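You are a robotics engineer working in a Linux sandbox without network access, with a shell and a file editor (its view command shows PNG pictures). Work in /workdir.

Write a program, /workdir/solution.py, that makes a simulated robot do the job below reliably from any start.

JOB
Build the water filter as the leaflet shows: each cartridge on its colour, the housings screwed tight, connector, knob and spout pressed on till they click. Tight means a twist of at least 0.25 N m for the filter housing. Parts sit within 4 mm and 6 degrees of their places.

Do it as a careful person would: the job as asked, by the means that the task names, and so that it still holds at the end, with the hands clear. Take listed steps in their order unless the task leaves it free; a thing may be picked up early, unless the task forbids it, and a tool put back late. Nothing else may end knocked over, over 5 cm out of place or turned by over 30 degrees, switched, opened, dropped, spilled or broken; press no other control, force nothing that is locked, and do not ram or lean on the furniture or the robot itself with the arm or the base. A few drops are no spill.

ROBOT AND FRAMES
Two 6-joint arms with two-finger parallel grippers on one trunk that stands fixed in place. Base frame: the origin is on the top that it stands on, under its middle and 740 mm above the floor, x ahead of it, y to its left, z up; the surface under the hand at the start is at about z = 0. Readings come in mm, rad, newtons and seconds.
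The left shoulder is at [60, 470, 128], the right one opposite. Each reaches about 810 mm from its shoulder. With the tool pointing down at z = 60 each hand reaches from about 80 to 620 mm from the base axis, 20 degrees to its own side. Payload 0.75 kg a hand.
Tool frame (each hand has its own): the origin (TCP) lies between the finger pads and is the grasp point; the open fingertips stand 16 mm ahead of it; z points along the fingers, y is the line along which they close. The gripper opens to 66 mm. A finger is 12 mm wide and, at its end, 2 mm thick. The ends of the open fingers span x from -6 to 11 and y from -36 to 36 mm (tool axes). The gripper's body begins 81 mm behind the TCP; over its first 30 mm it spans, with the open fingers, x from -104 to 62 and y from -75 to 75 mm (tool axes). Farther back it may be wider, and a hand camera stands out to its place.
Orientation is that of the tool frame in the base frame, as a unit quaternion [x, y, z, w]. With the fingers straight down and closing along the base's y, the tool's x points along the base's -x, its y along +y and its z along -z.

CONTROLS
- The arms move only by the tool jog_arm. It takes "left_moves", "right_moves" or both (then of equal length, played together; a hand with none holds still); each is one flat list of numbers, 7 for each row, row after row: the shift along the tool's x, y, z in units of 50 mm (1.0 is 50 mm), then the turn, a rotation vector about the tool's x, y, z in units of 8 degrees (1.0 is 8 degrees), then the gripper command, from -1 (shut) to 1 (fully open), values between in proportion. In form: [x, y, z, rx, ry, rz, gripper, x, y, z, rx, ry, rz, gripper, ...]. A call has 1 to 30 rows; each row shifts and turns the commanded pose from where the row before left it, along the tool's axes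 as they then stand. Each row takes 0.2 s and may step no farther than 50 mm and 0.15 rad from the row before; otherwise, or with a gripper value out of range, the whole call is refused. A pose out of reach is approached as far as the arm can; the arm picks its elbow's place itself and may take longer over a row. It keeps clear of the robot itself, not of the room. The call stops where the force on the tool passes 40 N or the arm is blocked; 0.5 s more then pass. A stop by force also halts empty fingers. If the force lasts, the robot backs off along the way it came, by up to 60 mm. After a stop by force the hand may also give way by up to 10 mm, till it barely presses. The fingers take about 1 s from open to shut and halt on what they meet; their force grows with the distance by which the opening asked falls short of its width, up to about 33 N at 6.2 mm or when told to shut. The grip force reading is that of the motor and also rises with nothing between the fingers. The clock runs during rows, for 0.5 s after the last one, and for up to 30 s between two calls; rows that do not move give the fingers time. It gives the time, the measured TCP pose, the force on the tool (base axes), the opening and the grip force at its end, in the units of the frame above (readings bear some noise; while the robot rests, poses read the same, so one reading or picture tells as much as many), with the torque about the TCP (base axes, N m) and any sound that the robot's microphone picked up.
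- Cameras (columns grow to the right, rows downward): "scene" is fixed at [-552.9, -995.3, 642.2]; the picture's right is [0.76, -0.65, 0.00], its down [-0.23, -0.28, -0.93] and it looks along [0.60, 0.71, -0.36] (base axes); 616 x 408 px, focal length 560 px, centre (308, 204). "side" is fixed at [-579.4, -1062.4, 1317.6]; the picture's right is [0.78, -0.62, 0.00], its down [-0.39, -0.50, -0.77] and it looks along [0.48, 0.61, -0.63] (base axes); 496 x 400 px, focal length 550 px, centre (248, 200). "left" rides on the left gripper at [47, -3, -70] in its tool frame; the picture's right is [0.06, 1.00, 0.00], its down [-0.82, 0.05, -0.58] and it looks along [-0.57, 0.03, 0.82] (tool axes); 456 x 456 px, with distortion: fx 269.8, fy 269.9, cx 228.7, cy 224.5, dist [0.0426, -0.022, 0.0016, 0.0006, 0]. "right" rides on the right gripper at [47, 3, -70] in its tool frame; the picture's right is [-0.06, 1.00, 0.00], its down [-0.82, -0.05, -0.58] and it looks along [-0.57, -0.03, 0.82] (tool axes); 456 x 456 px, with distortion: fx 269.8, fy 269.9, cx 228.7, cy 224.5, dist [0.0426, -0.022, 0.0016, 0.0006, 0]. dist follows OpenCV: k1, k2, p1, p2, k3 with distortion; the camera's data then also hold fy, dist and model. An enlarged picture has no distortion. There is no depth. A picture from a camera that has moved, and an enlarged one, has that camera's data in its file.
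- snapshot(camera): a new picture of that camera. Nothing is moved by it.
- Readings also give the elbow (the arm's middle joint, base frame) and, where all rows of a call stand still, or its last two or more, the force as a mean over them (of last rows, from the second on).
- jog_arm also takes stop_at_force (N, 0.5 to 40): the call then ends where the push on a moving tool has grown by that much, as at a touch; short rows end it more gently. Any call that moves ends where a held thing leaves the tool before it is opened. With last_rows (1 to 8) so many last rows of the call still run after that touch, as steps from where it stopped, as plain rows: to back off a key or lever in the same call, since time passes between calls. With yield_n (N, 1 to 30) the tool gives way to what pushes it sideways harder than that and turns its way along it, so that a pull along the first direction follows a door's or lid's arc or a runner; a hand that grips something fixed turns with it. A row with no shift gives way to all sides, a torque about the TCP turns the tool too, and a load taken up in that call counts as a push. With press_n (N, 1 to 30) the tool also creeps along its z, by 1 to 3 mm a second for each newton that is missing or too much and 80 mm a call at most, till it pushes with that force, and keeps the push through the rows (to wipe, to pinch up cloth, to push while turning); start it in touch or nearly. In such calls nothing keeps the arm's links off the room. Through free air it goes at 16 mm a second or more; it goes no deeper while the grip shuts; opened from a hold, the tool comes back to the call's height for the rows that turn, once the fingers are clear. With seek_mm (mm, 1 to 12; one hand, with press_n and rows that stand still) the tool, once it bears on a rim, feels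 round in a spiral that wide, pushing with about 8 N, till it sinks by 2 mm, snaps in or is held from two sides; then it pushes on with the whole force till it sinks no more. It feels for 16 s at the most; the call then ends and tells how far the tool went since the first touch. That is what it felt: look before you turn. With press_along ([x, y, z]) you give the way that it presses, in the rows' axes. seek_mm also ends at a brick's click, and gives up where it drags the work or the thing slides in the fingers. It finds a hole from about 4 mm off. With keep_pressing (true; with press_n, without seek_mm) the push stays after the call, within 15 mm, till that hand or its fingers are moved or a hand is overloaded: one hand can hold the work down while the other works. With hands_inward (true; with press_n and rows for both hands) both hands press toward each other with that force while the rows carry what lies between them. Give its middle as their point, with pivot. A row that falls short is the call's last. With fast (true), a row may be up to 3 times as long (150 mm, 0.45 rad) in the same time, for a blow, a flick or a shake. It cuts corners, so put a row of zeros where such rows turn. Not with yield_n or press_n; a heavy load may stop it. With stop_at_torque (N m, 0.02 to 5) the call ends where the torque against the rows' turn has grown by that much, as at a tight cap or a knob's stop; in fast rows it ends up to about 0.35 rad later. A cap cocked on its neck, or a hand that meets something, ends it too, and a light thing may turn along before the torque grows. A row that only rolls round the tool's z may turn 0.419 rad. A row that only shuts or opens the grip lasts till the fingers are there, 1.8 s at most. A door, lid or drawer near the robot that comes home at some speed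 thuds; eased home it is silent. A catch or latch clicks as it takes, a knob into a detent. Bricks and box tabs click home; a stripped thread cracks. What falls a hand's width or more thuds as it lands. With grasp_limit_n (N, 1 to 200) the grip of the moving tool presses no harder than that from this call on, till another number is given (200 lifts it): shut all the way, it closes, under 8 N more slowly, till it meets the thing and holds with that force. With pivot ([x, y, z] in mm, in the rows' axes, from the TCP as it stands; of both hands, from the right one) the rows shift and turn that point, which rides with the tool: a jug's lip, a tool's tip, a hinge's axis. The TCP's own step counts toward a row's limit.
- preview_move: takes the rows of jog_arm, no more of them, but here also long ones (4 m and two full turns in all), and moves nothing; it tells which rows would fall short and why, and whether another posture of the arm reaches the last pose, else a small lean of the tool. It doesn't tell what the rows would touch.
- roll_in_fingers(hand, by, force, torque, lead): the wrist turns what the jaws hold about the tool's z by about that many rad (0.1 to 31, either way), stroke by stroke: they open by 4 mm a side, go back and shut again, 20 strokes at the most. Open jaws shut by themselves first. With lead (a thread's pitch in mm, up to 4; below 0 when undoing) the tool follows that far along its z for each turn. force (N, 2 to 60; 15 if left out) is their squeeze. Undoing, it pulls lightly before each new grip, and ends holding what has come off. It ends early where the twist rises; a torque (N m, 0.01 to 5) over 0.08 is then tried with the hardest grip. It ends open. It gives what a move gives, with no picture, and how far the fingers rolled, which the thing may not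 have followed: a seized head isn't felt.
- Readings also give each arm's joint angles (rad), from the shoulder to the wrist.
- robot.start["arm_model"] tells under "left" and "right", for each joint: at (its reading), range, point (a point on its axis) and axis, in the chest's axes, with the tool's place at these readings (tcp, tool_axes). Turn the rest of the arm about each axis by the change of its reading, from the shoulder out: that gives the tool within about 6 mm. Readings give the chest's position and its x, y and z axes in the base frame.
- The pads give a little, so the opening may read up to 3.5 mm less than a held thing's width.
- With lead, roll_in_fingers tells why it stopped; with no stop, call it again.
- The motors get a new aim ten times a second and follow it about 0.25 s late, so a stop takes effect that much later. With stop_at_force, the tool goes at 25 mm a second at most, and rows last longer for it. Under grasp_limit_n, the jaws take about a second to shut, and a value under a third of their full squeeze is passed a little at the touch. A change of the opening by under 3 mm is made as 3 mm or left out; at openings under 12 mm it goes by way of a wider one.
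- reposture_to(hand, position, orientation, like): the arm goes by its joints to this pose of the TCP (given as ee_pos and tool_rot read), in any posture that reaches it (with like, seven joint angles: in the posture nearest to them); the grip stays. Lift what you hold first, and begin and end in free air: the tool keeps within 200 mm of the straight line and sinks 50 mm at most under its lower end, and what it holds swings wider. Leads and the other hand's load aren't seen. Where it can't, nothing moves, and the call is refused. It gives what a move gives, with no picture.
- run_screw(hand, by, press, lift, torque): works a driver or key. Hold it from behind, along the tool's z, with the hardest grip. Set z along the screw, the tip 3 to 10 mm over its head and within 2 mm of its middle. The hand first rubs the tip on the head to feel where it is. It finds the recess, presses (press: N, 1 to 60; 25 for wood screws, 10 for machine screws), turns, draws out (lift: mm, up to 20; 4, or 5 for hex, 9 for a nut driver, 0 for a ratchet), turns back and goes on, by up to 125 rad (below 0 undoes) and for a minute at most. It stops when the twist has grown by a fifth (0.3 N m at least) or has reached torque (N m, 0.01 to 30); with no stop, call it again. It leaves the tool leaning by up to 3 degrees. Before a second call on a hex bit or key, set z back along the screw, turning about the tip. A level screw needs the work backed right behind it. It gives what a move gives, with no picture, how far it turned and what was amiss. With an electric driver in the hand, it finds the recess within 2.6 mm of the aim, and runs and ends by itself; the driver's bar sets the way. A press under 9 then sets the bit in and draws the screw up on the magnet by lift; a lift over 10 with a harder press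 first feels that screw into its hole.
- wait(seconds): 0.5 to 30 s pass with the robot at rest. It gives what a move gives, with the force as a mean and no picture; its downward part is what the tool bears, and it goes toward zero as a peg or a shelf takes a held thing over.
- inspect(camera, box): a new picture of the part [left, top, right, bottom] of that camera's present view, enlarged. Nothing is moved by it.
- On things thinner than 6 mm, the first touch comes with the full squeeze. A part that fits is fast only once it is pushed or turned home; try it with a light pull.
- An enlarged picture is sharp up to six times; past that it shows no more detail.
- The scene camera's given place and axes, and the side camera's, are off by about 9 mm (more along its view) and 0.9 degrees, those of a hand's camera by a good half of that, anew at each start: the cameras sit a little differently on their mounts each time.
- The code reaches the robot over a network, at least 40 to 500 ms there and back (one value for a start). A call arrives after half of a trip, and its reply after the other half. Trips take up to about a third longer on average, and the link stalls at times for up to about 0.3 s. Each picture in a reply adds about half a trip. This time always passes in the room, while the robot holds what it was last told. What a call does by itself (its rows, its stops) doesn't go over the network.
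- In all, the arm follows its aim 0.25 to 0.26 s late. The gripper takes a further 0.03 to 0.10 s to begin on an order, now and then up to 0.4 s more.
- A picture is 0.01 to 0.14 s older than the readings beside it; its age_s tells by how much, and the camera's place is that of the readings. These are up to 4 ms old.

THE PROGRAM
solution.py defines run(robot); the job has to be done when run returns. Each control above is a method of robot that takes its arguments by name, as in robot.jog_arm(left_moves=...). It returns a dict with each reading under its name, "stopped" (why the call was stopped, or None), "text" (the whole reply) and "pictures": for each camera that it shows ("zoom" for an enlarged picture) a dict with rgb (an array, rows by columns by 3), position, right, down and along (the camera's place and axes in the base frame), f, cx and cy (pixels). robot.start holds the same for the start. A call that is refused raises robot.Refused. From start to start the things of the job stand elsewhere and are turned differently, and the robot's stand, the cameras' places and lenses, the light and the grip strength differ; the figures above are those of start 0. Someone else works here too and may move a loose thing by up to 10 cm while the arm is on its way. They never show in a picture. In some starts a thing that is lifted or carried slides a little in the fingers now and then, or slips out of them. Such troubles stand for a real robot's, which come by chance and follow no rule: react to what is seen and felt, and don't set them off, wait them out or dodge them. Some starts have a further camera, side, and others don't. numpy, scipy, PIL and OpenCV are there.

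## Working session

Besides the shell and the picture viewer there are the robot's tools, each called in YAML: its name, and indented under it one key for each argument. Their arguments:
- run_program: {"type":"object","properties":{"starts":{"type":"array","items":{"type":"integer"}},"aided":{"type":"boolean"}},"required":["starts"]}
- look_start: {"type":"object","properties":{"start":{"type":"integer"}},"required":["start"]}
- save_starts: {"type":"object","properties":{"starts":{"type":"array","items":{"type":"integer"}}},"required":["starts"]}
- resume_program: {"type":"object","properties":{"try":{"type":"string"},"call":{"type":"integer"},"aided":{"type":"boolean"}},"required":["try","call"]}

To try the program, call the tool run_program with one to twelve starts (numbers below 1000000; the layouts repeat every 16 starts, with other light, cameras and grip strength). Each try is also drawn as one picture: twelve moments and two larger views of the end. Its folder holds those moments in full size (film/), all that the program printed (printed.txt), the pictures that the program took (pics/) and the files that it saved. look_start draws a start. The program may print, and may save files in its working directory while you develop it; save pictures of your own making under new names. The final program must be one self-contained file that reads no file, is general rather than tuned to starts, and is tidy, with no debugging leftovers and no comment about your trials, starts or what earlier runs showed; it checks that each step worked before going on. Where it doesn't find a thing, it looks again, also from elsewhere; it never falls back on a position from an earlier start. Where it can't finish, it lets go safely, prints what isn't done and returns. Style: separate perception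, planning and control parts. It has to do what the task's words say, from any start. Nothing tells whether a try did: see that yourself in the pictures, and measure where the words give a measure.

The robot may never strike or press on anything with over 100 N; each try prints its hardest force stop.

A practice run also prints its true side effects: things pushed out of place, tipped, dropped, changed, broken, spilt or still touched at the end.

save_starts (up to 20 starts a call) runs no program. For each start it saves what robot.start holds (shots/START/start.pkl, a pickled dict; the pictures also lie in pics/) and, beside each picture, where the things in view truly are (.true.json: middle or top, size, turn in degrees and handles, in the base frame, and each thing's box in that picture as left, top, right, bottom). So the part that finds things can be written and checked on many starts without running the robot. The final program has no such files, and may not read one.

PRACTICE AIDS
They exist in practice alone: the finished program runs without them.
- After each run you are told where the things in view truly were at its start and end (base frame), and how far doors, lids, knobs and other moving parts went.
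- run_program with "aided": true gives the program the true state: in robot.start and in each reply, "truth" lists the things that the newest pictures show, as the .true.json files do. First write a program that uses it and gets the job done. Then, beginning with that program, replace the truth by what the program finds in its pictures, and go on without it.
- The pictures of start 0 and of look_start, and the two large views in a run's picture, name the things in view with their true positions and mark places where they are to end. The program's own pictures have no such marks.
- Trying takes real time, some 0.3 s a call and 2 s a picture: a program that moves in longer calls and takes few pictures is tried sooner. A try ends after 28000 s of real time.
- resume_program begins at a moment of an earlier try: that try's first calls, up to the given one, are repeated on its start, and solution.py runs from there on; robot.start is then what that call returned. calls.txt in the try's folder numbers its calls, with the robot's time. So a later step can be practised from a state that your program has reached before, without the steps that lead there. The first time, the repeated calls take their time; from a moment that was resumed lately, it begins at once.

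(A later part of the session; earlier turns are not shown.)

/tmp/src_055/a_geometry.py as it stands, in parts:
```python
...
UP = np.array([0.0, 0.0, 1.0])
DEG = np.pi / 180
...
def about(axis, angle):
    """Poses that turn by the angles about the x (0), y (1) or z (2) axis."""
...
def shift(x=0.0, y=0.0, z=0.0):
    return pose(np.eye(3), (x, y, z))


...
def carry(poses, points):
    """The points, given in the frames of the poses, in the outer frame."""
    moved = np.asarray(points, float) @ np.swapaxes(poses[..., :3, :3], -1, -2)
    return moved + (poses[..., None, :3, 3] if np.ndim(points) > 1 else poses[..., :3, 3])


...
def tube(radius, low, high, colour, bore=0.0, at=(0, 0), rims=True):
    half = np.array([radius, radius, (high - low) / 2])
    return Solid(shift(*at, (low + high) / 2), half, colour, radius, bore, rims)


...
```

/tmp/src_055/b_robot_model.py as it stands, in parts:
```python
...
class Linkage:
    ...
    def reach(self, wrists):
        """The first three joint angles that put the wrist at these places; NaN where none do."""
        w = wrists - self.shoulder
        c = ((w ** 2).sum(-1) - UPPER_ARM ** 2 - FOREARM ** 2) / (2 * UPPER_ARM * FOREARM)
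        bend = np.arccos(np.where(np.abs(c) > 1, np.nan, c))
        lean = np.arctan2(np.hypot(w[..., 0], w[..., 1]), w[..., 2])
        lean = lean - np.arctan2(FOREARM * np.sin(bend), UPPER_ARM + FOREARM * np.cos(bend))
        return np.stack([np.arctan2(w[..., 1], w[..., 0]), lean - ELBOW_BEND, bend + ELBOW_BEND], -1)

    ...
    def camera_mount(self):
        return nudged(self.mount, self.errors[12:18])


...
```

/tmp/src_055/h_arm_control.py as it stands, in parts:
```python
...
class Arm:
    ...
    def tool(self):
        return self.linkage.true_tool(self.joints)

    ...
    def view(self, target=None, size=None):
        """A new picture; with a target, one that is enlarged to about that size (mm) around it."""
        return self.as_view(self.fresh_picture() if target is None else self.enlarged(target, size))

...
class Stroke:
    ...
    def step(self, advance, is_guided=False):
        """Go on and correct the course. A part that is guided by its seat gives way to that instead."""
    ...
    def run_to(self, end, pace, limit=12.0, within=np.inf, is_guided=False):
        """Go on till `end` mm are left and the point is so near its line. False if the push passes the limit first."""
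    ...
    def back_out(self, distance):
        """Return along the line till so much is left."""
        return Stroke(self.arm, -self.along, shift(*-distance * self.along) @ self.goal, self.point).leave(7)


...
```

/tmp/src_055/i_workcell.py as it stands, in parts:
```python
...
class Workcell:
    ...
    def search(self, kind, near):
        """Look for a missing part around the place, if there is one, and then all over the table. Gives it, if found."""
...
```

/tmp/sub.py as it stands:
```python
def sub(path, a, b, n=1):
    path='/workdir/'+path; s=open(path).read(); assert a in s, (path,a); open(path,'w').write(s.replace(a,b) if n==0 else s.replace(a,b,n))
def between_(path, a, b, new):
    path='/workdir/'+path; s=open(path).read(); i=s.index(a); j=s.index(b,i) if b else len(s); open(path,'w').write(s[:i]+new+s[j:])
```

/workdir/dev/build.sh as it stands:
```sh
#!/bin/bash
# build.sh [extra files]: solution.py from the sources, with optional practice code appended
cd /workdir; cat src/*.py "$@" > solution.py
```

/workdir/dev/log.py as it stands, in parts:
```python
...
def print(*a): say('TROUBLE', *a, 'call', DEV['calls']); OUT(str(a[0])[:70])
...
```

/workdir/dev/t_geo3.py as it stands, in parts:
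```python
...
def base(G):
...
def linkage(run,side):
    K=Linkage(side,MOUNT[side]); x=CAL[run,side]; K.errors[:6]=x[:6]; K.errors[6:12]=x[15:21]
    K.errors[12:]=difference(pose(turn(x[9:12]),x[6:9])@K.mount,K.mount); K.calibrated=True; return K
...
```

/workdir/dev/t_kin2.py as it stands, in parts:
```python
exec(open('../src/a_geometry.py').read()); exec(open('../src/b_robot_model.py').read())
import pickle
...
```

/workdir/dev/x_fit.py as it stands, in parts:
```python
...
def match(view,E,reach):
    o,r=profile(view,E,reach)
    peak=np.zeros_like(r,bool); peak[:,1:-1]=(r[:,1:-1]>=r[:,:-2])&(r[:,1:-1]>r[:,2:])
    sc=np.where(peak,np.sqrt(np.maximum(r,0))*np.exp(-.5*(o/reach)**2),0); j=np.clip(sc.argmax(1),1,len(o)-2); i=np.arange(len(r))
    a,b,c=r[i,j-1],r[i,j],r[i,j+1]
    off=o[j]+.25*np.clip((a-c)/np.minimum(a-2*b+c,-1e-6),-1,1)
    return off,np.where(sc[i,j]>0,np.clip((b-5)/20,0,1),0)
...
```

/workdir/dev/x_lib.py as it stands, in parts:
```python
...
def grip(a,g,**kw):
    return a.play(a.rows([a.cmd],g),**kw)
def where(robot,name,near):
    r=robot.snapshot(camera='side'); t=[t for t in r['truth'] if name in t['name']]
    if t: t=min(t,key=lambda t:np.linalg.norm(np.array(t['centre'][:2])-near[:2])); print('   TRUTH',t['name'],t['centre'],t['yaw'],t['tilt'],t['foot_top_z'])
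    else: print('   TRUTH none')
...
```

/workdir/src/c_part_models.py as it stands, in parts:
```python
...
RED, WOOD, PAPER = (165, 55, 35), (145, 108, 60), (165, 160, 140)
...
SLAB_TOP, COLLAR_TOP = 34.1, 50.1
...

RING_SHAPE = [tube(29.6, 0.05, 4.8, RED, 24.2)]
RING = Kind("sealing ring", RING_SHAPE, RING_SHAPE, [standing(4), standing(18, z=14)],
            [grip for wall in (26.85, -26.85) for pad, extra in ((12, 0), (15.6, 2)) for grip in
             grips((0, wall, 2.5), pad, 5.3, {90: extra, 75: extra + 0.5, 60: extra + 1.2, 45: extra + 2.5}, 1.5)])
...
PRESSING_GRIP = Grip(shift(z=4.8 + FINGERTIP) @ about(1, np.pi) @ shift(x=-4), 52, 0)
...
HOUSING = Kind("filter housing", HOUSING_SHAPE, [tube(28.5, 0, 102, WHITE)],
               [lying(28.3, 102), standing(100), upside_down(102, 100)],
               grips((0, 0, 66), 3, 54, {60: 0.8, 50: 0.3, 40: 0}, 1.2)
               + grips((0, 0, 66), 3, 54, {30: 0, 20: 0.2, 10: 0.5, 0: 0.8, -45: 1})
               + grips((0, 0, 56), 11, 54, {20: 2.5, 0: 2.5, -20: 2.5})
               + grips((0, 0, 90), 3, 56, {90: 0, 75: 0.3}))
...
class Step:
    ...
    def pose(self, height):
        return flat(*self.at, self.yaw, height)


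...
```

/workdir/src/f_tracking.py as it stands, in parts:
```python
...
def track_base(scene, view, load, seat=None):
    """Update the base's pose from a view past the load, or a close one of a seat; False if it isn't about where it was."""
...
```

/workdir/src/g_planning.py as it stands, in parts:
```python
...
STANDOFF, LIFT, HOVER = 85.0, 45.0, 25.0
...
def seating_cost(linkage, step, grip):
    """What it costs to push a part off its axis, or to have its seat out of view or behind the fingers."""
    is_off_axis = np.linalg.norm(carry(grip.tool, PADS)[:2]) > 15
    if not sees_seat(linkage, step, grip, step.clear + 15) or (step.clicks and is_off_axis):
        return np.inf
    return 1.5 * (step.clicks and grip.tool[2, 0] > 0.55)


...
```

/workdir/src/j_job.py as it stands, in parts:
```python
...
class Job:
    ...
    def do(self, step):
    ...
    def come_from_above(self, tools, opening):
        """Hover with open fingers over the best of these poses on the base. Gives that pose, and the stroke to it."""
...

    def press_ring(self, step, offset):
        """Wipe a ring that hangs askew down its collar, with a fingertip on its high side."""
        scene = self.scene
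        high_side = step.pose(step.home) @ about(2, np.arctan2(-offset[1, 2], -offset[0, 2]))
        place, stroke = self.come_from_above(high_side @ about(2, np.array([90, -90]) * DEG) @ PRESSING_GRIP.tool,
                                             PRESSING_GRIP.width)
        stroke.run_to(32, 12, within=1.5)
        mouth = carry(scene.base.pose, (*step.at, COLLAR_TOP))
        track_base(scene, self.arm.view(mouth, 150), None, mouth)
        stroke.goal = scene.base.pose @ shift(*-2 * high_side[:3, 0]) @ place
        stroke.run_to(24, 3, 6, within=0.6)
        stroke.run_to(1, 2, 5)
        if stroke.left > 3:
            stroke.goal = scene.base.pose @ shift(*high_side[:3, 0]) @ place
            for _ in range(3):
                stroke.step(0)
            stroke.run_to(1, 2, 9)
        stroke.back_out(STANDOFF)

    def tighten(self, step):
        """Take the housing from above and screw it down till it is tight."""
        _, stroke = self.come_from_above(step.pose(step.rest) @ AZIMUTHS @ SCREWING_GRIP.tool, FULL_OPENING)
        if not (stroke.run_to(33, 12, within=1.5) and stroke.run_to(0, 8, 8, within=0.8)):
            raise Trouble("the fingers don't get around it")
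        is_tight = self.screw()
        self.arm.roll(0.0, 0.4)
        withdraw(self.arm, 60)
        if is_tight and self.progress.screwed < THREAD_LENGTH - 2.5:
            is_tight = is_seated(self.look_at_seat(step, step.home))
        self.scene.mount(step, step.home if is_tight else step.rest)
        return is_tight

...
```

```bash
cd /workdir; grep -a -n -B28 -A14 "isn't to be seen" runs/059_start104/trace.txt | cut -c1-240 | head -90
```

```text
784-      734 adv2.2 left39.4 off0.4 tw0.3 push0(3) lag1.5 lat2 w66.0
785-      735 adv1.5 left38.1 off0.2 tw0.4 push0(3) lag1.7 lat1 w66.0
786-   view #88 vs reading [0.2, -0.12, -0.06]
787-   track #88 True 0.34/0.31/140 0.42/0.31/273 0.26/0.24/254 d[-0.4  0.1  0.4] r[-0.2  0.   0.2] at [ 219.4 -436.2   26.9] TRUE [ 230. -432.   28.] y90 t90 z[0.0, 56.0]
788-      737 adv7.0 left30.9 off0.5 tw0.2 push-1(2) lag1.7 lat1 w66.0
789-      738 adv7.0 left24.4 off0.5 tw0.4 push0(2) lag2.1 lat0 w66.0
790-      739 adv7.0 left17.1 off0.6 tw0.2 push1(3) lag1.8 lat1 w66.0
791-      740 adv7.0 left9.8 off0.7 tw0.5 push0(3) lag1.6 lat1 w66.0
792-      741 adv5.4 left4.2 off0.4 tw0.6 push-1(2) lag1.4 lat0 w66.0
793-      742 adv2.3 left2.6 off0.8 tw0.2 push0(3) lag2.1 lat1 w66.0
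794-      743 adv1.5 left0.8 off0.7 tw0.1 push0(3) lag1.7 lat0 w66.0
795-      744 adv1.5 left-0.6 off0.6 tw0.2 push0(3) lag1.8 lat1 w66.0
796-      746 adv7.0 left41.1 off1.2 tw0.7 push-8(6) lag2.9 lat4 w54.7
797-      747 adv10.1 left30.8 off2.8 tw0.6 push-9(5) lag2.8 lat1 w54.7
798-      748 adv18.3 left13.0 off0.9 tw0.5 push-0(5) lag3.3 lat1 w54.7
799-      749 adv13.0 left-0.5 off0.4 tw0.4 push0(5) lag2.8 lat1 w54.7
800-!   picked w54.7 grip 32.6
801-  > insert 749
802-  > hover 749
803-   view #89 vs reading [-0.31, 0.0, -0.28]
804-!    track_base #89 False 0.00/0.00/0 0.00/0.00/0 d[0. 0. 0.] r[0. 0. 0.] at [269.7 -39.8  29.6] TRUE [276. -36.  29.] y-90 t0 z[0.0, 58.0]
805-!    track_load #89 False 0.33/0.00/129 0.25/0.00/138 0.01/0.00/91 0.08/0.00/54 0.00/0.00/0 0.00/0.00/0 0.29/0.00/139 d[0. 0. 0.] r[0. 0. 0.] at [ 267.7 -104.4  249. ] TRUE [ 274. -101.  250.] y-29 t1 z[198.0, 302.0]
806-   view #90 vs reading [0.28, -0.16, 0.02]
807-   view #91 vs reading [0.42, -0.07, 0.02]
808-   view #92 vs reading [-0.03, -0.21, 0.14]
809-!    refind_base #90 False 0.00/0.00/0 d[0. 0. 0.] r[0. 0. 0.] at [269.7 -39.8  29.6] TRUE [276. -36.  29.] y-90 t0 z[0.0, 58.0]
810-!    refind_base #91 False 0.00/0.00/0 d[0. 0. 0.] r[0. 0. 0.] at [269.7 -39.8  29.6] TRUE [276. -36.  29.] y-90 t0 z[0.0, 58.0]
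811-!    refind_base #92 False 0.00/0.00/0 d[0. 0. 0.] r[0. 0. 0.] at [269.7 -39.8  29.6] TRUE [276. -36.  29.] y-90 t0 z[0.0, 58.0]
812:! TROUBLE filter housing: the base isn't to be seen call 757
813-  > recover 757
814-  > set_down 757
815-  > hover 757
816-   view #93 vs reading [-0.7, -0.17, 0.28]
817-!    track_load #93 False 0.33/0.00/131 0.28/0.00/137 0.04/0.00/95 0.05/0.00/56 0.00/0.00/0 0.00/0.00/0 0.31/0.00/138 d[0. 0. 0.] r[0. 0. 0.] at [ 273.9 -423.3   96.9] TRUE [ 284. -419.   99.] y46 t1 z[47.0, 150.0]
818-      760 adv10.0 left36.1 off1.1 tw0.4 push-12(2) lag1.1 lat1 w54.7
819-      761 adv10.0 left26.0 off1.0 tw0.4 push1(4) lag1.0 lat1 w54.7
820-      762 adv10.0 left16.3 off0.3 tw0.5 push-0(2) lag1.3 lat0 w54.7
821-      763 adv5.1 left11.4 off0.8 tw0.5 push0(3) lag1.6 lat0 w54.7
822-      764 adv2.4 left8.3 off0.8 tw0.5 push-1(2) lag0.9 lat1 w54.7
823-      765 adv1.5 left6.7 off0.9 tw0.5 push0(2) lag0.7 lat1 w54.7
824-      766 adv2.5 left4.3 off0.8 tw0.4 push-0(2) lag0.8 lat1 w54.7
825-      767 adv2.5 left2.8 off0.7 tw0.5 push-0(2) lag1.8 lat0 w54.7
826-      768 adv2.5 left-0.1 off1.0 tw0.5 push0(2) lag1.5 lat0 w54.7
```

```bash
cd /workdir; for d in runs/059_start*; do echo "== $d"; grep -a -E "^! +(STEP [0-2] |seated|TROUBLE|plan sealing|enter)" $d/trace.txt | awk '/STEP 3/{exit} {print}' | cut -c1-150 | grep -a -v "seated.* True" | head -24; done | head -230
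```

```text
== runs/059_start100
! STEP 0 call 70 t 177 real 537
!  plan sealing ring at [229. 299.] L slope 90 cost 6.4   
!   enter True left -3.1 push -0 call 123
! STEP 1 call 131 t 251 real 659
!  plan sealing ring at [319. 298.] L slope 90 cost 6.6   
!   enter True left 0.3 push 3 call 174
! STEP 2 call 182 t 305 real 731
!  plan sealing ring at [138. 299.] L slope 90 cost 6.8   
!   enter True left -0.3 push 0 call 225
!   enter True left -2.2 push 9 call 293
!   enter True left -2.1 push 10 call 359
!   enter True left -2.9 push 9 call 427
!   enter True left 4.4 push 8 call 492
!   enter True left -0.6 push 8 call 645
!   enter True left 0.1 push 7 call 765
!   enter True left -0.4 push 3 call 918
!   enter True left -0.7 push -2 call 975
!   enter True left -0.2 push 2 call 1049
== runs/059_start101
! STEP 0 call 69 t 152 real 417
!  plan sealing ring at [261. 341.] L slope 90 cost 6.4   
!   enter True left 0.4 push 1 call 109
!   seated #35 False 0.74 vs 0.84 [ 0.6 -0.7  0.1] [-0.2 -6.2  0. ] TRUE [225.  70.  37.] y115 t0 z[34.0, 39.0]
! STEP 1 call 119 t 217 real 558
!  plan sealing ring at [440. 315.] L slope 90 cost 6.7   
!   enter True left -3.8 push 0 call 175
! STEP 2 call 183 t 279 real 652
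!  plan sealing ring at [350. 328.] L slope 90 cost 7.6   
!   enter True left -0.4 push -1 call 234
!   enter True left -2.4 push 10 call 303
!   enter True left -2.0 push 10 call 368
!   enter True left -2.9 push 10 call 431
!   enter True left -0.5 push 7 call 495
!   enter True left -0.2 push 8 call 607
!   enter True left 12.6 push 8 call 761
!   enter True left -0.8 push 0 call 881
!   enter False left 10.6 push 14 call 971
!   enter True left -0.9 push 3 call 1007
!   enter False left 17.5 push 15 call 1093
!   enter False left 17.1 push 14 call 1122
!   enter True left -1.0 push -2 call 1163
== runs/059_start102
! STEP 0 call 69 t 186 real 511
!  plan sealing ring at [452. 297.] L slope 90 cost 6.3   
!   enter True left -1.8 push -0 call 115
! STEP 1 call 123 t 276 real 652
!  plan sealing ring at [362. 298.] L slope 90 cost 6.4   
!   enter True left -1.0 push 1 call 166
! STEP 2 call 174 t 351 real 733
!  plan sealing ring at [272. 299.] L slope 90 cost 6.6   
!   enter True left 0.5 push -1 call 218
! TROUBLE sealing ring: SVD did not converge call 225
! TROUBLE sealing ring: SVD did not converge call 227
! TROUBLE sealing ring: SVD did not converge call 229
! TROUBLE sealing ring: SVD did not converge call 231
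! TROUBLE sealing ring: SVD did not converge call 233
!   seated #45 False 0.85 vs 0.85 [ 0.3 -0.7  4.8] [-5.9 -3.4 -0. ] TRUE [308. -16.  44.] y27 t12 z[35.0, 52.0]
!   seated #45 False 0.83 vs 0.82 [ 0.2 -0.5  6.2] [-11.5  -7.    0. ] TRUE [308. -16.  44.] y27 t12 z[35.0, 52.0]
!   seated #49 False 0.80 vs 0.84 [-0.1 -0.8 -1.5] [-2.6 -4.3 -0.4] TRUE [307. -17.  37.] y27 t0 z[34.0, 39.0]
!   enter True left -2.0 push 11 call 334
!   enter True left -2.3 push 9 call 390
!   enter True left -0.6 push 9 call 459
!   enter True left -1.5 push 9 call 527
!   enter True left 1.6 push 9 call 684
!   enter True left -0.2 push 8 call 812
!   enter True left -0.3 push 5 call 972
== runs/059_start103
! STEP 0 call 95 t 211 real 553
!  plan sealing ring at [403. 324.] L slope 90 cost 6.1   
!   enter True left -0.3 push -1 call 135
! STEP 1 call 143 t 274 real 630
!  plan sealing ring at [313. 321.] L slope 90 cost 6.3   
!   enter True left 0.2 push 1 call 183
! STEP 2 call 191 t 324 real 698
!  plan sealing ring at [223. 319.] L slope 90 cost 6.5   
!   enter True left -0.9 push -0 call 231
!   enter True left -2.0 push 9 call 287
!   enter True left -1.5 push 11 call 345
!   enter True left -1.3 push 9 call 411
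!   enter True left -0.8 push 10 call 484
! TROUBLE filter housing: it can't be made out from close by call 600
!   enter True left -2.4 push 8 call 672
! TROUBLE filter housing: it isn't where it was call 733
!   enter True left -0.9 push 7 call 798
!   enter True left 1.1 push 2 call 950
!   enter True left -1.5 push 7 call 1013
!   enter True left -0.6 push 7 call 1097
== runs/059_start104
! STEP 0 call 69 t 167 real 493
!  plan sealing ring at [312. 231.] L slope 90 cost 6.3   
!   enter True left -0.9 push 2 call 111
! STEP 1 call 118 t 239 real 606
!  plan sealing ring at [492. 223.] L slope 90 cost 6.4   
!   enter True left 0.4 push 1 call 161
!   seated #40 False 0.54 vs 0.80 [ 0.  -0.2  8. ] [ 13.9 -13.6   0.7] TRUE [274.  70.  46.] y54 t19 z[32.0, 60.0]
!   seated #40 False 0.50 vs 0.76 [-0.2 -0.2  9.3] [ 14.9 -11.5   2.5] TRUE [274.  70.  46.] y54 t19 z[32.0, 60.0]
!   seated #44 False 0.76 vs 0.83 [ 0.5  0.6 -0.6] [4.9 2.3 0.1] TRUE [275.  69.  37.] y55 t0 z[34.0, 39.0]
! STEP 2 call 203 t 343 real 730
!  plan sealing ring at [402. 227.] L slope 75 cost 7.7   
!   enter True left -2.3 push -0 call 257
!   seated #50 False 0.78 vs 0.81 [0.7 0.4 7.9] [ 5.  -8.9  0. ] TRUE [ 276. -100.   46.] y-79 t15 z[33.0, 58.0]
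!   seated #50 False 0.79 vs 0.78 [0.3 0.1 9. ] [  6.7 -12.6  -0. ] TRUE [ 276. -100.   46.] y-79 t15 z[33.0, 58.0]
!   enter True left -2.6 push 11 call 358
!   enter True left -0.9 push 10 call 419
!   enter True left -1.6 push 11 call 480
!   enter True left -0.2 push 7 call 545
! TROUBLE filter housing: it isn't where it was call 601
! TROUBLE filter housing: it has gone from its place call 605
!   enter True left -1.1 push 7 call 668
! TROUBLE filter housing: the base isn't to be seen call 757
!   enter True left -0.9 push 8 call 834
!   enter True left 1.2 push 1 call 990
== runs/059_start105
! STEP 0 call 70 t 162 real 469
!  plan sealing ring at [406. 341.] L slope 90 cost 6.3   
!   enter True left -0.1 push 2 call 114
! STEP 1 call 122 t 229 real 579
!  plan sealing ring at [226. 326.] L slope 90 cost 6.3   
!   enter True left -0.1 push -0 call 166
! STEP 2 call 173 t 284 real 644
!  plan sealing ring at [316. 334.] L slope 90 cost 6.9   
!   enter True left -1.0 push 1 call 219
!   enter True left -2.2 push 10 call 277
!   enter True left -2.0 push 10 call 341
!   enter True left -2.1 push 10 call 410
!   enter True left -0.8 push 8 call 477
!   enter True left -1.8 push 11 call 632
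!   enter True left 5.1 push 8 call 753
!   enter True left 0.5 push -1 call 911
!   enter True left -0.6 push -1 call 976
!   enter False left 18.2 push 14 call 1052
!   enter False left 17.4 push 14 call 1087
!   enter True left -1.0 push 5 call 1123
== runs/059_start109
! STEP 0 call 69 t 158 real 466
!  plan sealing ring at [158. 252.] L slope 90 cost 6.7   
!   enter True left -3.7 push -0 call 118
!   seated #35 False 0.71 vs 0.77 [ 0.  -0.6 -0.7] [ 12.4 -10.2   0.4] TRUE [276.   0.  37.] y-93 t0 z[34.0, 39.0]
!   seated #35 False 0.75 vs 0.79 [ 0.3 -0.6 -0.4] [-7.4  0.5 -0.4] TRUE [276.   0.  37.] y-93 t0 z[34.0, 39.0]
! STEP 1 call 161 t 273 real 622
!  plan sealing ring at [337. 233.] L slope 90 cost 6.9   
!   enter True left -2.8 push 1 call 210
! STEP 2 call 218 t 333 real 704
!  plan sealing ring at [246. 243.] L slope 75 cost 8.5   
!   enter True left -1.6 push 1 call 268
!   enter True left -2.6 push 12 call 337
!   enter True left -1.0 push 9 call 394
!   enter True left -0.5 push 10 call 466
!   enter True left 0.4 push 7 call 537
!   enter True left -2.3 push 8 call 662
! TROUBLE filter housing: no hand can take it from there to its place call 719
!   enter True left 1.0 push 7 call 789
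!   enter True left -1.7 push 2 call 956
!   enter True left -0.0 push -3 call 1013
!   enter True left -0.3 push 4 call 1094
== runs/059_start110
! STEP 0 call 70 t 198 real 582
!  plan sealing ring at [329. 285.] L slope 90 cost 6.5   
!   enter True left 0.8 push 7 call 111
! STEP 1 call 117 t 267 real 665
!  plan sealing ring at [245. 255.] L slope 60 cost 9.6 f  
!   enter True left -0.1 push 8 call 167
! STEP 2 call 176 t 340 real 757
!  plan sealing ring at [159. 226.] L slope 90 cost 6.9   
!   enter True left 0.1 push 1 call 218
!   enter True left -1.1 push 10 call 287
!   enter True left -1.7 push 10 call 348
!   enter True left -1.1 push 11 call 413
! TROUBLE filter housing: it has gone from its place call 423
!   enter True left 6.1 push 9 call 481
!   enter True left -0.9 push 9 call 596
!   enter True left -1.3 push 10 call 755
!   enter True left 0.3 push 5 call 903
!   enter True left -0.6 push 3 call 997
!   enter True left -0.1 push 3 call 1095
== runs/059_start96
! STEP 0 call 69 t 172 real 581
!  plan sealing ring at [457. 392.] L slope 90 cost 6.5   
!   enter True left -2.3 push -2 call 122
! STEP 1 call 129 t 241 real 672
!  plan sealing ring at [367. 395.] L slope 90 cost 6.5   
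!   enter True left 0.5 push 3 call 171
!   seated #40 False 0.63 vs 0.79 [-0.9  0.1  8.1] [-11.  -17.6  -1.4] TRUE [ 52. 158.  47.] y-84 t21 z[32.0, 62.0]
!   seated #40 False 0.75 vs 0.76 [-1.   0.3  9.1] [-10.3 -18.3   0. ] TRUE [ 52. 158.  47.] y-84 t21 z[32.0, 62.0]
!   seated #44 False 0.33 vs 0.78 [-2.5  1.  10. ] [-10.7 -21.2   1.5] TRUE [ 50. 158.  48.] y-80 t24 z[32.0, 64.0]
!   seated #44 False 0.26 vs 0.76 [-2.5  1.2 10.8] [-10.5 -22.   -1.9] TRUE [ 50. 158.  48.] y-80 t24 z[32.0, 64.0]
!   seated #48 False 0.34 vs 0.77 [-2.1  0.9 10. ] [ -9.3 -21.5  -3.1] TRUE [ 51. 158.  48.] y-80 t23 z[32.0, 64.0]
!   seated #48 False 0.37 vs 0.75 [-2.1  1.  10.7] [ -9.2 -22.   -3.2] TRUE [ 51. 158.  48.] y-80 t23 z[32.0, 64.0]
!   seated #52 False 0.64 vs 0.77 [-1.4  0.5  8.7] [-11.1 -18.   -1.4] TRUE [ 52. 158.  47.] y-83 t21 z[32.0, 62.0]
!   seated #52 False 0.74 vs 0.75 [-1.3  0.6  9.4] [-10.7 -18.4   0. ] TRUE [ 52. 158.  47.] y-83 t21 z[32.0, 62.0]
!  plan sealing ring at [ 54. 159.] L slope 90 cost 19.3   
!   enter True left -1.1 push -1 call 328
! STEP 2 call 335 t 430 real 902
!  plan sealing ring at [277. 398.] L slope 90 cost 6.7   
!   enter True left -0.1 push 1 call 376
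!   seated #63 False 0.80 vs 0.81 [-1.4 -0.   7.3] [-10.7 -17.2  -0.1] TRUE [202. 237.  47.] y74 t21 z[32.0, 62.0]
!   seated #63 False 0.39 vs 0.77 [-1.1  0.4  9.5] [-11.1 -19.   -1.5] TRUE [202. 237.  47.] y74 t21 z[32.0, 62.0]
!   seated #67 False 0.34 vs 0.80 [-3.1  1.2  9.8] [ -9.5 -21.2   1.3] TRUE [200. 237.  48.] y77 t23 z[31.0, 65.0]
!   seated #67 False 0.36 vs 0.77 [-2.8  1.4 11.1] [ -9.7 -21.9   1.4] TRUE [200. 237.  48.] y77 t23 z[31.0, 65.0]
!   seated #71 False 0.37 vs 0.80 [-2.8  1.   9.7] [ -8.4 -21.2  -2. ] TRUE [200. 237.  48.] y77 t23 z[31.0, 65.0]
== runs/059_start97
! STEP 0 call 96 t 218 real 553
!  plan sealing ring at [257. 264.] L slope 90 cost 6.6   
!   enter True left -1.2 push 3 call 141
! STEP 1 call 147 t 289 real 643
!  plan sealing ring at [344. 240.] L slope 90 cost 6.6   
!   enter True left -1.1 push -0 call 201
!   seated #52 False 0.73 vs 0.74 [-0.1  0.4  7.3] [ 5.6  0.  -0. ] TRUE [294.  55.  47.] y13 t20 z[31.0, 62.0]
!   seated #52 False 0.50 vs 0.64 [0.  0.1 8.8] [13.8 15.4  1.9] TRUE [294.  55.  47.] y13 t20 z[31.0, 62.0]
! STEP 2 call 246 t 393 real 750
!  plan sealing ring at [170. 288.] L slope 75 cost 8.2   
!   enter True left -1.0 push -0 call 282
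!   enter True left -1.9 push 10 call 345
!   enter True left -1.6 push 12 call 410
!   enter True left -3.1 push 9 call 477
!   enter True left 3.3 push 9 call 550
!   enter True left -0.9 push 8 call 665
!   enter True left -1.0 push 9 call 779
!   enter True left 0.4 push 4 call 935
! TROUBLE flow knob: it can't be made out from close by call 958
!   enter True left -1.1 push 7 call 1014
!   enter True left -0.1 push 2 call 1093
== runs/059_start98
! STEP 0 call 69 t 152 real 487
!  plan sealing ring at [446. 395.] L slope 90 cost 6.4   
!   enter True left -2.0 push 1 call 117
!   seated #35 False 0.58 vs 0.83 [0.1 0.6 7.1] [ -1.4 -19.    0.2] TRUE [306. 156.  46.] y-61 t19 z[30.0, 62.0]
!   seated #35 False 0.79 vs 0.83 [0.  0.5 8.2] [ -2.8 -18.9  -2.1] TRUE [306. 156.  46.] y-61 t19 z[30.0, 62.0]
! STEP 1 call 163 t 244 real 613
```

```bash
cd /workdir; grep -a -n -A110 "STEP 1 call" runs/059_start96/trace.txt | cut -c1-200 | sed -n 28,112p
```

```text
133-!   picked w4.9 grip 29.9
134-  > insert 152
135-  > hover 152
136-   view #38 vs reading [0.14, 0.14, 0.08]
137-   track_base #38 True 0.72/0.78/158 0.67/0.78/161 d[-0.4  0.7 -0.4] r[0.1 0.  0. ] at [150.5 207.3  28.3] TRUE [147. 206.  29.] y28 t0 z[0.0, 58.0]
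138-   track_load #38 True 0.90/0.00/100 d[-0.8  0.6 -0.7] r[-0.7 -0.4  0.3] at [ 58.1 163.6 123.3] TRUE [ 54. 161. 125.] y-80 t1 z[122.0, 129.0]
139-      155 adv14.0 left61.1 off2.6 tw3.6 push-12(2) lag-1.6 lat3 w4.9
140-      156 adv14.0 left48.0 off0.8 tw0.9 push0(3) lag-0.6 lat0 w4.9
141-      157 adv14.0 left34.3 off0.9 tw0.2 push0(3) lag-0.4 lat2 w4.9
142-      158 adv9.0 left24.8 off0.4 tw0.1 push1(4) lag-0.8 lat0 w4.9
143-      159 adv3.9 left21.3 off0.5 tw0.3 push1(4) lag-0.5 lat1 w4.9
144-      160 adv1.9 left19.4 off0.5 tw0.1 push-0(3) lag-0.4 lat0 w4.9
145-      161 adv1.5 left17.6 off0.2 tw0.3 push0(3) lag-0.7 lat1 w4.9
146-   view #39 vs reading [-0.06, 0.07, -0.24]
147-   track_base #39 True 0.87/0.80/134 d[ 0.3 -0.1 -0.1] r[-0.2 -0.   0.1] at [150.8 207.3  28.2] TRUE [147. 206.  29.] y28 t0 z[0.0, 58.0]
148-   track_load #39 True 0.94/0.00/107 d[-0.  -0.1  0. ] r[0.5 0.1 0. ] at [ 56.5 159.8  70.3] TRUE [ 53. 158.  72.] y-80 t9 z[65.0, 79.0]
149-  > enter 162
150-      163 adv2.5 left15.6 off0.7 tw0.3 push0(4) lag-0.3 lat1 w4.9
151-      164 adv2.5 left13.4 off0.4 tw0.2 push-0(4) lag0.0 lat1 w4.9
152-      165 adv2.5 left10.5 off0.4 tw0.2 push-0(3) lag-0.4 lat1 w4.9
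153-      166 adv1.9 left8.6 off0.1 tw0.2 push0(4) lag-0.4 lat1 w4.9
154-      167 adv1.5 left6.7 off0.4 tw0.3 push-0(3) lag-0.8 lat0 w4.9
155-      168 adv2.0 left4.8 off0.2 tw0.3 push-0(3) lag-0.7 lat0 w4.9
156-      169 adv2.0 left2.8 off0.1 tw0.3 push-1(2) lag-0.6 lat1 w4.9
157-      170 adv1.6 left1.4 off0.4 tw0.3 push0(4) lag-0.5 lat1 w4.9
158-      171 adv1.5 left0.5 off0.4 tw0.3 push3(7) lag0.1 lat1 w4.9
159-!   enter True left 0.5 push 3 call 171
160-  > let_go 171
161-      174 adv8.0 left82.9 off3.1 tw0.7 push-9(5) lag9.4 lat6 w22.0
162-      175 adv9.7 left74.6 off10.1 tw1.3 push-10(4) lag10.8 lat1 w23.0
163-      176 adv16.3 left58.2 off4.2 tw0.8 push0(5) lag10.8 lat0 w23.0
164-      177 adv29.4 left30.1 off1.3 tw0.1 push-0(4) lag12.0 lat0 w23.0
165-      178 adv30.1 left-0.4 off1.6 tw0.2 push-0(4) lag11.6 lat1 w23.0
166-   view #40 vs reading [0.42, 0.06, -0.61]
167-   track_base #40 True 0.69/0.77/153 d[-0.5  0.  -0.2] r[-0.   0.  -0.1] at [150.3 207.3  28. ] TRUE [147. 206.  29.] y28 t0 z[0.0, 58.0]
168-!   seated #40 False 0.63 vs 0.79 [-0.9  0.1  8.1] [-11.  -17.6  -1.4] TRUE [ 52. 158.  47.] y-84 t21 z[32.0, 62.0]
169-   view #41 vs reading [-0.24, 0.12, 0.02]
170-   track_base #41 True 0.82/0.67/159 0.82/0.67/159 d[ 0.1 -1.1 -0.4] r[ 0.3  0.1 -0.4] at [150.4 206.1  27.7] TRUE [147. 206.  29.] y28 t0 z[0.0, 58.0]
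171-!   seated #40 False 0.75 vs 0.76 [-1.   0.3  9.1] [-10.3 -18.3   0. ] TRUE [ 52. 158.  47.] y-84 t21 z[32.0, 62.0]
172-  > press_ring 181
173-   view #42 vs reading [-0.02, 0.74, 0.05]
174-   track_base #42 True 0.73/0.70/174 0.73/0.70/174 d[0.7 0.9 0.5] r[-0.2 -0.1  0.3] at [151.1 207.   28.2] TRUE [147. 206.  29.] y28 t0 z[0.0, 58.0]
175-      184 adv12.0 left57.7 off3.5 tw0.7 push-11(3) lag0.2 lat1 w52.0
176-      185 adv12.0 left46.0 off1.3 tw0.4 push-11(3) lag0.5 lat1 w52.0
177-      186 adv7.7 left38.1 off0.6 tw0.4 push-0(3) lag0.3 lat0 w52.0
178-      187 adv3.4 left34.8 off0.7 tw0.4 push0(3) lag0.4 lat0 w52.0
179-      188 adv1.5 left32.3 off0.6 tw0.5 push-1(2) lag-0.6 lat1 w52.0
180-   view #43 vs reading [0.13, 0.22, -0.26]
181-   track_base #43 True 0.84/0.66/105 d[ 0.4  0.1 -0.2] r[-0.   0.1  0. ] at [151.5 207.1  28. ] TRUE [147. 206.  29.] y28 t0 z[0.0, 58.0]
182-      190 adv3.0 left30.0 off0.8 tw0.4 push0(3) lag-0.0 lat0 w52.0
183-      191 adv3.0 left26.7 off0.7 tw0.4 push0(3) lag-0.3 lat0 w52.0
184-      192 adv1.5 left24.9 off0.3 tw0.4 push1(4) lag-0.6 lat0 w52.0
185-      193 adv1.5 left23.7 off0.1 tw0.4 push0(3) lag-0.3 lat0 w52.0
186-      194 adv2.0 left21.8 off0.2 tw0.4 push-0(3) lag-0.2 lat1 w52.0
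187-      195 adv2.0 left19.8 off0.1 tw0.4 push1(4) lag-0.1 lat1 w52.1
188-      196 adv2.0 left17.3 off0.5 tw0.1 push-1(2) lag-0.7 lat1 w52.0
189-      197 adv2.0 left15.1 off0.6 tw0.3 push-0(3) lag-0.9 lat1 w52.0
190-      198 adv2.0 left13.0 off0.8 tw0.3 push-0(3) lag-1.0 lat1 w52.0
191-      199 adv2.0 left11.0 off0.6 tw0.3 push-0(3) lag-1.0 lat1 w52.0
192-      200 adv2.0 left9.3 off0.5 tw0.3 push1(4) lag-0.6 lat1 w52.0
193-      201 adv2.0 left7.6 off0.4 tw0.3 push0(3) lag-0.4 lat0 w52.0
194-      202 adv2.0 left5.4 off0.7 tw0.3 push1(4) lag-0.6 lat0 w52.0
195-      203 adv2.0 left2.8 off0.2 tw0.3 push1(5) lag-1.2 lat1 w52.0
196-      204 adv1.5 left2.6 off0.2 tw0.5 push6(9) lag0.1 lat1 w51.9
197-      205 adv7.0 left82.1 off2.6 tw0.6 push-13(1) lag6.6 lat0 w52.0
198-      206 adv7.3 left79.0 off3.7 tw1.3 push-9(5) lag10.7 lat1 w52.0
199-      207 adv9.8 left69.5 off0.6 tw0.5 push-9(5) lag11.0 lat1 w52.0
200-      208 adv17.3 left52.3 off0.9 tw0.4 push0(5) lag11.2 lat0 w52.0
201-      209 adv31.1 left21.5 off0.9 tw0.1 push-2(4) lag11.4 lat0 w52.0
202-      210 adv21.5 left-0.2 off0.8 tw0.2 push-0(5) lag11.2 lat0 w52.0
203-   view #44 vs reading [-0.17, 0.16, -0.31]
204-   track_base #44 True 0.67/0.72/159 d[-0.8 -0.2  0. ] r[-0.  0. -0.] at [150.7 207.   28. ] TRUE [147. 206.  29.] y28 t0 z[0.0, 58.0]
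205-!   seated #44 False 0.33 vs 0.78 [-2.5  1.  10. ] [-10.7 -21.2   1.5] TRUE [ 50. 158.  48.] y-80 t24 z[32.0, 64.0]
206-   view #45 vs reading [0.29, 0.22, -0.13]
207-   track_base #45 True 0.76/0.66/160 0.76/0.66/160 d[-0.3 -0.7 -0.4] r[ 0.2 -0.  -0.3] at [150.4 206.2  27.7] TRUE [147. 206.  29.] y28 t0 z[0.0, 58.0]
208-!   seated #44 False 0.26 vs 0.76 [-2.5  1.2 10.8] [-10.5 -22.   -1.9] TRUE [ 50. 158.  48.] y-80 t24 z[32.0, 64.0]
209-  > press_ring 213
210-   view #46 vs reading [-0.05, 0.23, -0.18]
211-   track_base #46 True 0.71/0.68/178 0.70/0.68/181 d[0.3 0.8 0.6] r[-0.1 -0.   0.4] at [150.6 207.1  28.2] TRUE [147. 206.  29.] y28 t0 z[0.0, 58.0]
212-      216 adv12.0 left56.3 off3.9 tw0.5 push-11(3) lag-1.1 lat2 w52.0
213-      217 adv12.0 left45.0 off1.4 tw0.5 push-12(2) lag-0.4 lat1 w52.0
214-      218 adv7.2 left37.1 off0.5 tw0.3 push0(3) lag-1.1 lat1 w52.0
215-      219 adv2.8 left34.3 off0.3 tw0.3 push0(4) lag-1.1 lat0 w52.0
216-      220 adv1.5 left33.3 off0.4 tw0.3 push0(4) lag-0.6 lat0 w52.0
```

```bash
cd /workdir; cat dev/replay.py; cat dev/mk.sh; sed -n 150,175p dev/log.py; ls runs/059_start96/pics | sed -n 38,60p
```

```text
exec(open('/workdir/dev/common.py').read())
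def load_run(name):
    d=glob.glob(f'/workdir/runs/{name}*')[0]; D=pickle.load(open(d+'/views.pkl','rb')); K={}
    for side,(e,m) in D['arms'].items():
        K[side]=Linkage(side,m); K[side].errors=e; K[side].calibrated=True
    return D['views'],K
def mkview(r,K):
    p=dict(r['pic']); p['rgb']=cv2.imdecode(p['rgb'],1); return View(p,K[r['side']],r['joints'],r['opening'])
def mkscene(st):
    S=Scene()
    for n,p in st['things']:
        if n==BASE.name: S.base.pose=p.copy(); S.things.append(S.base)
        else: S.things.append(Thing(KINDS[n],p.copy()))
    for k,(n,p) in enumerate(st['mounted']): S.mount(STEPS[k],p[2,3]) if isinstance(n,str) else S.mount(STEPS[n],p)
    S.fences=[Solid(f,h,BLACK) for f,h in st['fences']]
    return S
def mkload(l): return l and Load(KINDS[l[0]],Grip(l[1],l[2],0),l[3].copy())
def replay(r,K,verbose=True):
    v=mkview(r,K); im=v.rgb.copy(); im[~v.clear]=im[~v.clear]//2+np.uint8([0,0,50]); out=[]
    for name,st,a,b in r.get('uses',[]):
        S=mkscene(st)
        if name=='track': t=S.things[a]; ok=track(S,t,v,b); draw(v,t.kind.shape,t.pose,S.shapes(t),im=im)
        elif name=='seated':
            step=STEPS[a]; o=seated_pose(S,step,[v],b); ok=is_seated(o); draw(v,step.kind.shape,S.base.pose@step.pose(b)@(np.eye(4) if o is None else o),S.shapes(),im=im)
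        else:
            l=mkload(a); held=placed(l.kind.shape,v.tool@l.pose) if l else []
            if name=='track_load': ok=track_load(S,v,l); draw(v,l.kind.shape,v.tool@l.pose,S.shapes(),im=im)
            else:
                ok=track_base(S,v,l,(carry(S.base.pose,(*OUTLET,60)) if b is True else None) if isinstance(b,bool) else b) if name=='track_base' else refind_base(S,v,l); draw(v,S.base.kind.shape,S.base.pose,S.shapes(S.base)+held,im=im)
        out.append((name,ok))
    if verbose: print(out)
    return im
if __name__=='__main__' and sys.argv[0].endswith('replay.py'):
    R,K=load_run(sys.argv[1]); ims=[]
    for n in map(int,sys.argv[2:]):
        im=cv2.resize(replay(R[n],K),(456,456)); cv2.putText(im,'#%d'%n,(4,18),0,.6,(255,255,0),2); ims.append(im)
    grid(ims,min(3,len(ims)) if len(ims)!=4 else 2)
#!/bin/bash
# mk.sh STEPS [RUNDIR CKINDEX]: practice build; STEPS is a python expression or None
cd /workdir
if [ -n "$2" ]; then CK="'$(base64 -w0 runs/$2/ck$(printf %02d $3).pkl)'"; python3 -c "import pickle;print('resume at call',pickle.load(open('runs/$2/ck%02d.pkl'%$3,'rb'))['calls'])"; else CK=None; fi
printf "\ndef run(robot): dev_run(robot, $CK, $1)\n" > /tmp/tail.py
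dev/build.sh dev/log.py $EXTRA /tmp/tail.py; python3 -m py_compile solution.py && rm -rf __pycache__
        robot.snapshot(camera='scene'); T = DEV['truth']; b = [x for x in T if x['name'] == BASE.name][0]
        B = inverse(flat(*b['centre'][:2], b['yaw'] * DEG))
        say('FINAL base', b['centre'], b['yaw'], '; '.join('%s %s y%.0f t%s' % (x['name'].split()[-1], carry(B, x['centre']).round(), wrap((x['yaw'] - b['yaw']) * DEG) / DEG, x['tilt']) for x in T if x['name'] in KINDS and x['name'].split()[-1] in ('spout', 'knob', 'connector', 'housing')))
    except Exception: say(traceback.format_exc())
    if job: pickle.dump(dict(views=DEV['views'], arms={a.side: (a.linkage.errors, a.linkage.mount) for a in job.cell.arms}), open('views.pkl', 'wb'))
038_right.png
040_right.json
040_right.png
043_right.json
043_right.png
045_right.json
045_right.png
048_right.json
048_right.png
050_right.json
050_right.png
053_right.json
053_right.png
055_right.json
055_right.png
059_left.json
059_left.png
062_left.json
062_left.png
064_left.json
064_left.png
067_left.json
067_left.png
```

```bash
cd /workdir/dev; python3 replay.py 059_start104 88 89 90 91 92 93; grep -a -n "plan filter housing" ../runs/059_start104/trace.txt
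```

```text
[('track', True)]
[('track_base', False), ('track_load', False)]
[('refind_base', False)]
[('refind_base', False)]
[('refind_base', False)]
[('track_load', False)]
539:!  plan filter housing at [ 423. -216.] R slope 30 cost 0.9 f  
646:!  plan filter housing at [422. -78.] L slope 20 cost 3.9 f  
653:!  plan filter housing at [414. -98.] R slope 30 cost 2.4 f  
663:!  plan filter housing at [399.  15.] L slope 30 cost 0.8 f  
775:!  plan filter housing at [ 221. -434.] R slope 50 cost 3.7 f  
835:!  plan filter housing at [ 275. -425.] R slope 90 cost 0.5   
```

View /tmp/m.png

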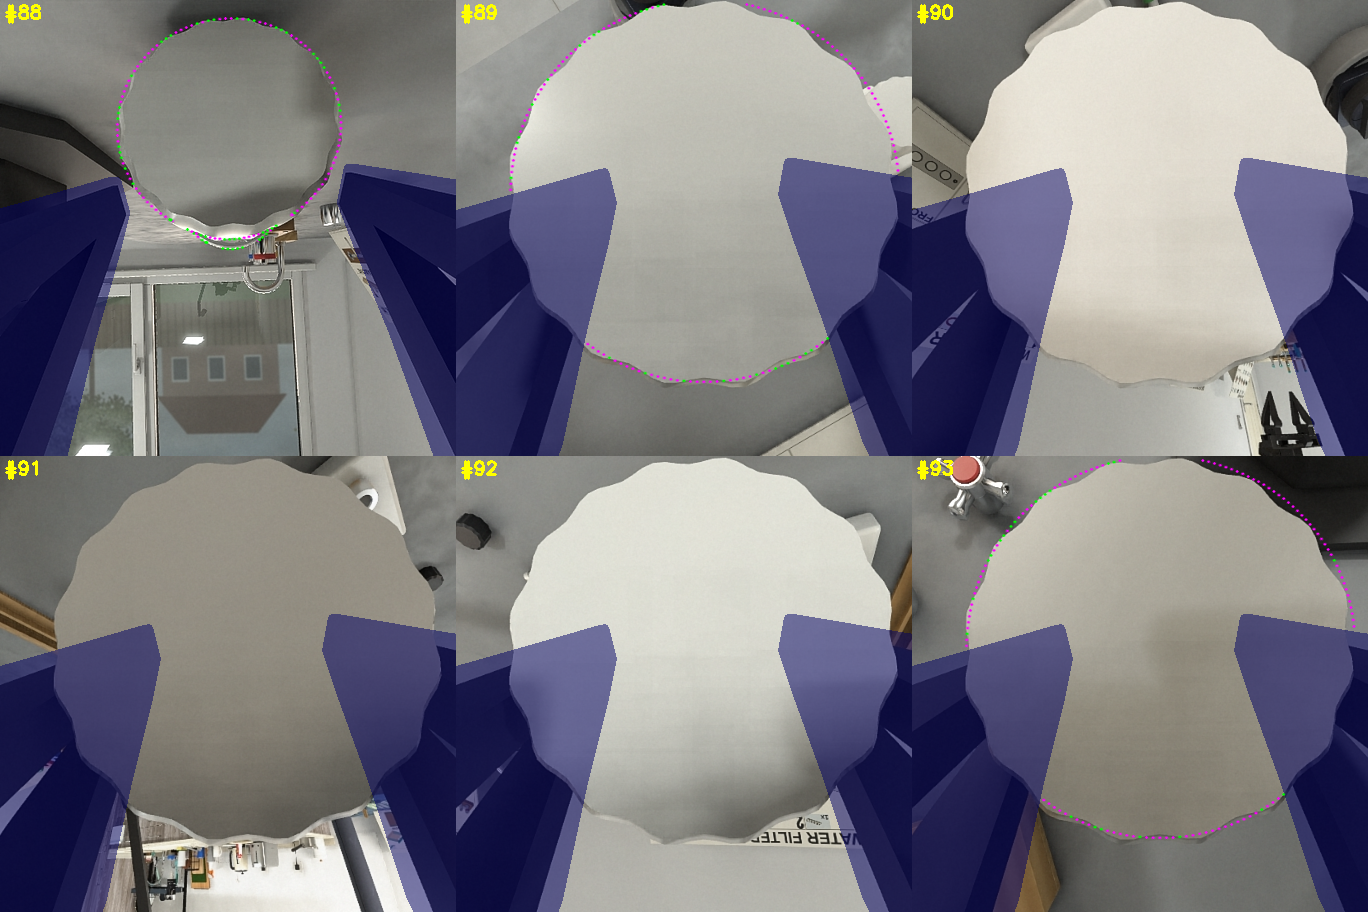

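```bash
cd /workdir; python3 - <<'E'
import glob,re,collections
S=collections.defaultdict(list)
for f in sorted(glob.glob('runs/0[45]*/trace.txt')):
    L=open(f,errors='ignore').read().split('\n')
    cur=None
    for i,l in enumerate(L):
        m=re.match(r'! +plan (.*) at .* slope (-?\d+) cost \S+ (f?) ?(PASS)* ?(STAGE)?',l)
        if m: cur=None if m.group(5) or 'PASS' in l else (m.group(1).split()[-1],int(m.group(2)),m.group(3)); got=False
        if cur and l.startswith('  > insert'):
            tb=[x for x in L[i:i+8] if 'track_base' in x][:1]
            en=[x for x in L[i:i+200] if 'enter True' in x or 'enter False' in x or 'TROUBLE' in x][:1]
            if tb:
                m=re.search(r'(True|False) (\S+)/(\S+)/(\d+)',tb[0]); S[cur].append((m.group(1)[0],int(m.group(4)), 'True' in (en or [''])[0]))
for k in sorted(S): v=S[k]; print(k,len(v),'base seen',sum(a=='T' for a,b,c in v),'min count',min(b for a,b,c in v),'first enter ok',sum(c for a,b,c in v))
E
```

```text
('cartridge', 60, '') 6 base seen 6 min count 89 first enter ok 6
('cartridge', 60, 'f') 2 base seen 2 min count 76 first enter ok 2
('cartridge', 75, '') 28 base seen 28 min count 64 first enter ok 28
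('cartridge', 75, 'f') 2 base seen 2 min count 93 first enter ok 2
('cartridge', 90, '') 103 base seen 103 min count 69 first enter ok 101
('connector', 20, '') 1 base seen 1 min count 74 first enter ok 1
('connector', 30, '') 13 base seen 13 min count 34 first enter ok 5
('connector', 30, 'f') 3 base seen 3 min count 63 first enter ok 3
('connector', 40, '') 26 base seen 26 min count 58 first enter ok 24
('connector', 75, '') 1 base seen 1 min count 133 first enter ok 0
('connector', 75, 'f') 1 base seen 1 min count 75 first enter ok 0
('connector', 90, '') 11 base seen 10 min count 57 first enter ok 10
('housing', 10, 'f') 15 base seen 15 min count 44 first enter ok 15
('housing', 20, 'f') 26 base seen 26 min count 53 first enter ok 26
('housing', 30, 'f') 66 base seen 66 min count 27 first enter ok 66
('housing', 40, 'f') 5 base seen 5 min count 26 first enter ok 5
('housing', 50, 'f') 4 base seen 3 min count 0 first enter ok 3
('housing', 60, 'f') 3 base seen 3 min count 27 first enter ok 3
('housing', 75, '') 1 base seen 1 min count 24 first enter ok 1
('housing', 90, '') 21 base seen 21 min count 26 first enter ok 21
('knob', 60, '') 2 base seen 2 min count 119 first enter ok 1
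('knob', 75, '') 13 base seen 13 min count 81 first enter ok 11
('knob', 75, 'f') 3 base seen 3 min count 75 first enter ok 3
('knob', 90, '') 31 base seen 30 min count 88 first enter ok 25
('ring', 60, '') 1 base seen 1 min count 164 first enter ok 1
('ring', 60, 'f') 3 base seen 3 min count 133 first enter ok 3
('ring', 75, '') 10 base seen 10 min count 98 first enter ok 10
('ring', 90, '') 133 base seen 133 min count 70 first enter ok 132
('spout', 75, 'f') 5 base seen 5 min count 58 first enter ok 5
('spout', 90, '') 26 base seen 26 min count 81 first enter ok 21
```

```bash
cd /workdir; cp -r src /tmp/src_059; cat /tmp/sub.py; python3 - <<'E'
exec(open('/tmp/sub.py').read())
sub('src/b_robot_model.py','''        """The first three joint angles that put the wrist at these places; NaN where none do."""''','''        """The first three joint angles that put the wrist at these places; NaN where it is more than a hair short."""''')
sub('src/b_robot_model.py','''np.arccos(np.where(np.abs(c) > 1, np.nan, c))''','''np.arccos(np.where(np.abs(c) > 1.02, np.nan, np.clip(c, -1, 1)))''')
sub('src/g_planning.py','''    """What it costs to push a part off its axis, or to have its seat out of view or behind the fingers."""
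''','''    """What it costs to push a part off its axis, or to have its seat out of view or hidden."""
''')
sub('src/g_planning.py','''    return 1.5 * (step.clicks and grip.tool[2, 0] > 0.55)''','''    looks_along_axis = np.linalg.norm((grip.tool @ linkage.camera_mount())[:2, 3]) < 18
    return 1.5 * (step.clicks and grip.tool[2, 0] > 0.55) + 5 * (step.kind is HOUSING and looks_along_axis)''')
sub('src/c_part_models.py','''RING_SHAPE = [tube(29.6, 0.05, 4.8, RED, 24.2)]''','''RING_SHAPE, RING_WALL = [tube(29.6, 0.05, 4.8, RED, 24.2)], 26.85''')
sub('src/c_part_models.py','''for wall in (26.85, -26.85)''','''for wall in (RING_WALL, -RING_WALL)''')
between_('src/j_job.py','    def press_ring(self, step, offset):','    def tighten(self, step):','''    def press_ring(self, step, offset):
        """Wipe a ring that hangs askew off the rim of its collar and down it, with a fingertip on its high side."""
        scene = self.scene
        high_side = step.pose(step.home) @ about(2, np.arctan2(-offset[1, 2], -offset[0, 2]))
        outward = high_side[:3, 0]
        overhang = np.clip(RING_WALL - carry(offset, RING_WALL * outward + 4.8 * UP) @ outward, 2, 6)
        place, stroke = self.come_from_above(high_side @ about(2, np.array([90, -90]) * DEG) @ PRESSING_GRIP.tool,
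                                             PRESSING_GRIP.width)
        stroke.run_to(36, 12, within=1.5)
        mouth = carry(scene.base.pose, (*step.at, COLLAR_TOP))
        track_base(scene, self.arm.view(mouth, 150), None, mouth)
        stroke.goal = scene.base.pose @ shift(*-overhang * outward) @ place
        stroke.run_to(27, 3, 6, within=0.6)
        stroke.run_to(1, 2, 4)
        for inward, limit in ((overhang - 2, 5), (0, 7), (-1.5, 9)):
            if stroke.left > 3:
                stroke.goal = scene.base.pose @ shift(*-inward * outward) @ place
                stroke.step(0)
                stroke.step(0)
                stroke.run_to(1, 2, limit)
        stroke.back_out(STANDOFF)

''')
E
sed -n '/def press_ring/,/def tighten/p' src/j_job.py | tail -8; dev/mk.sh "[1,2]" 059_start96 1
```

```text
def sub(path, a, b, n=1):
    path='/workdir/'+path; s=open(path).read(); assert a in s, (path,a); open(path,'w').write(s.replace(a,b) if n==0 else s.replace(a,b,n))
def between_(path, a, b, new):
    path='/workdir/'+path; s=open(path).read(); i=s.index(a); j=s.index(b,i) if b else len(s); open(path,'w').write(s[:i]+new+s[j:])
            if stroke.left > 3:
                stroke.goal = scene.base.pose @ shift(*-inward * outward) @ place
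                stroke.step(0)
                stroke.step(0)
                stroke.run_to(1, 2, limit)
        stroke.back_out(STANDOFF)

    def tighten(self, step):
resume at call 129
```

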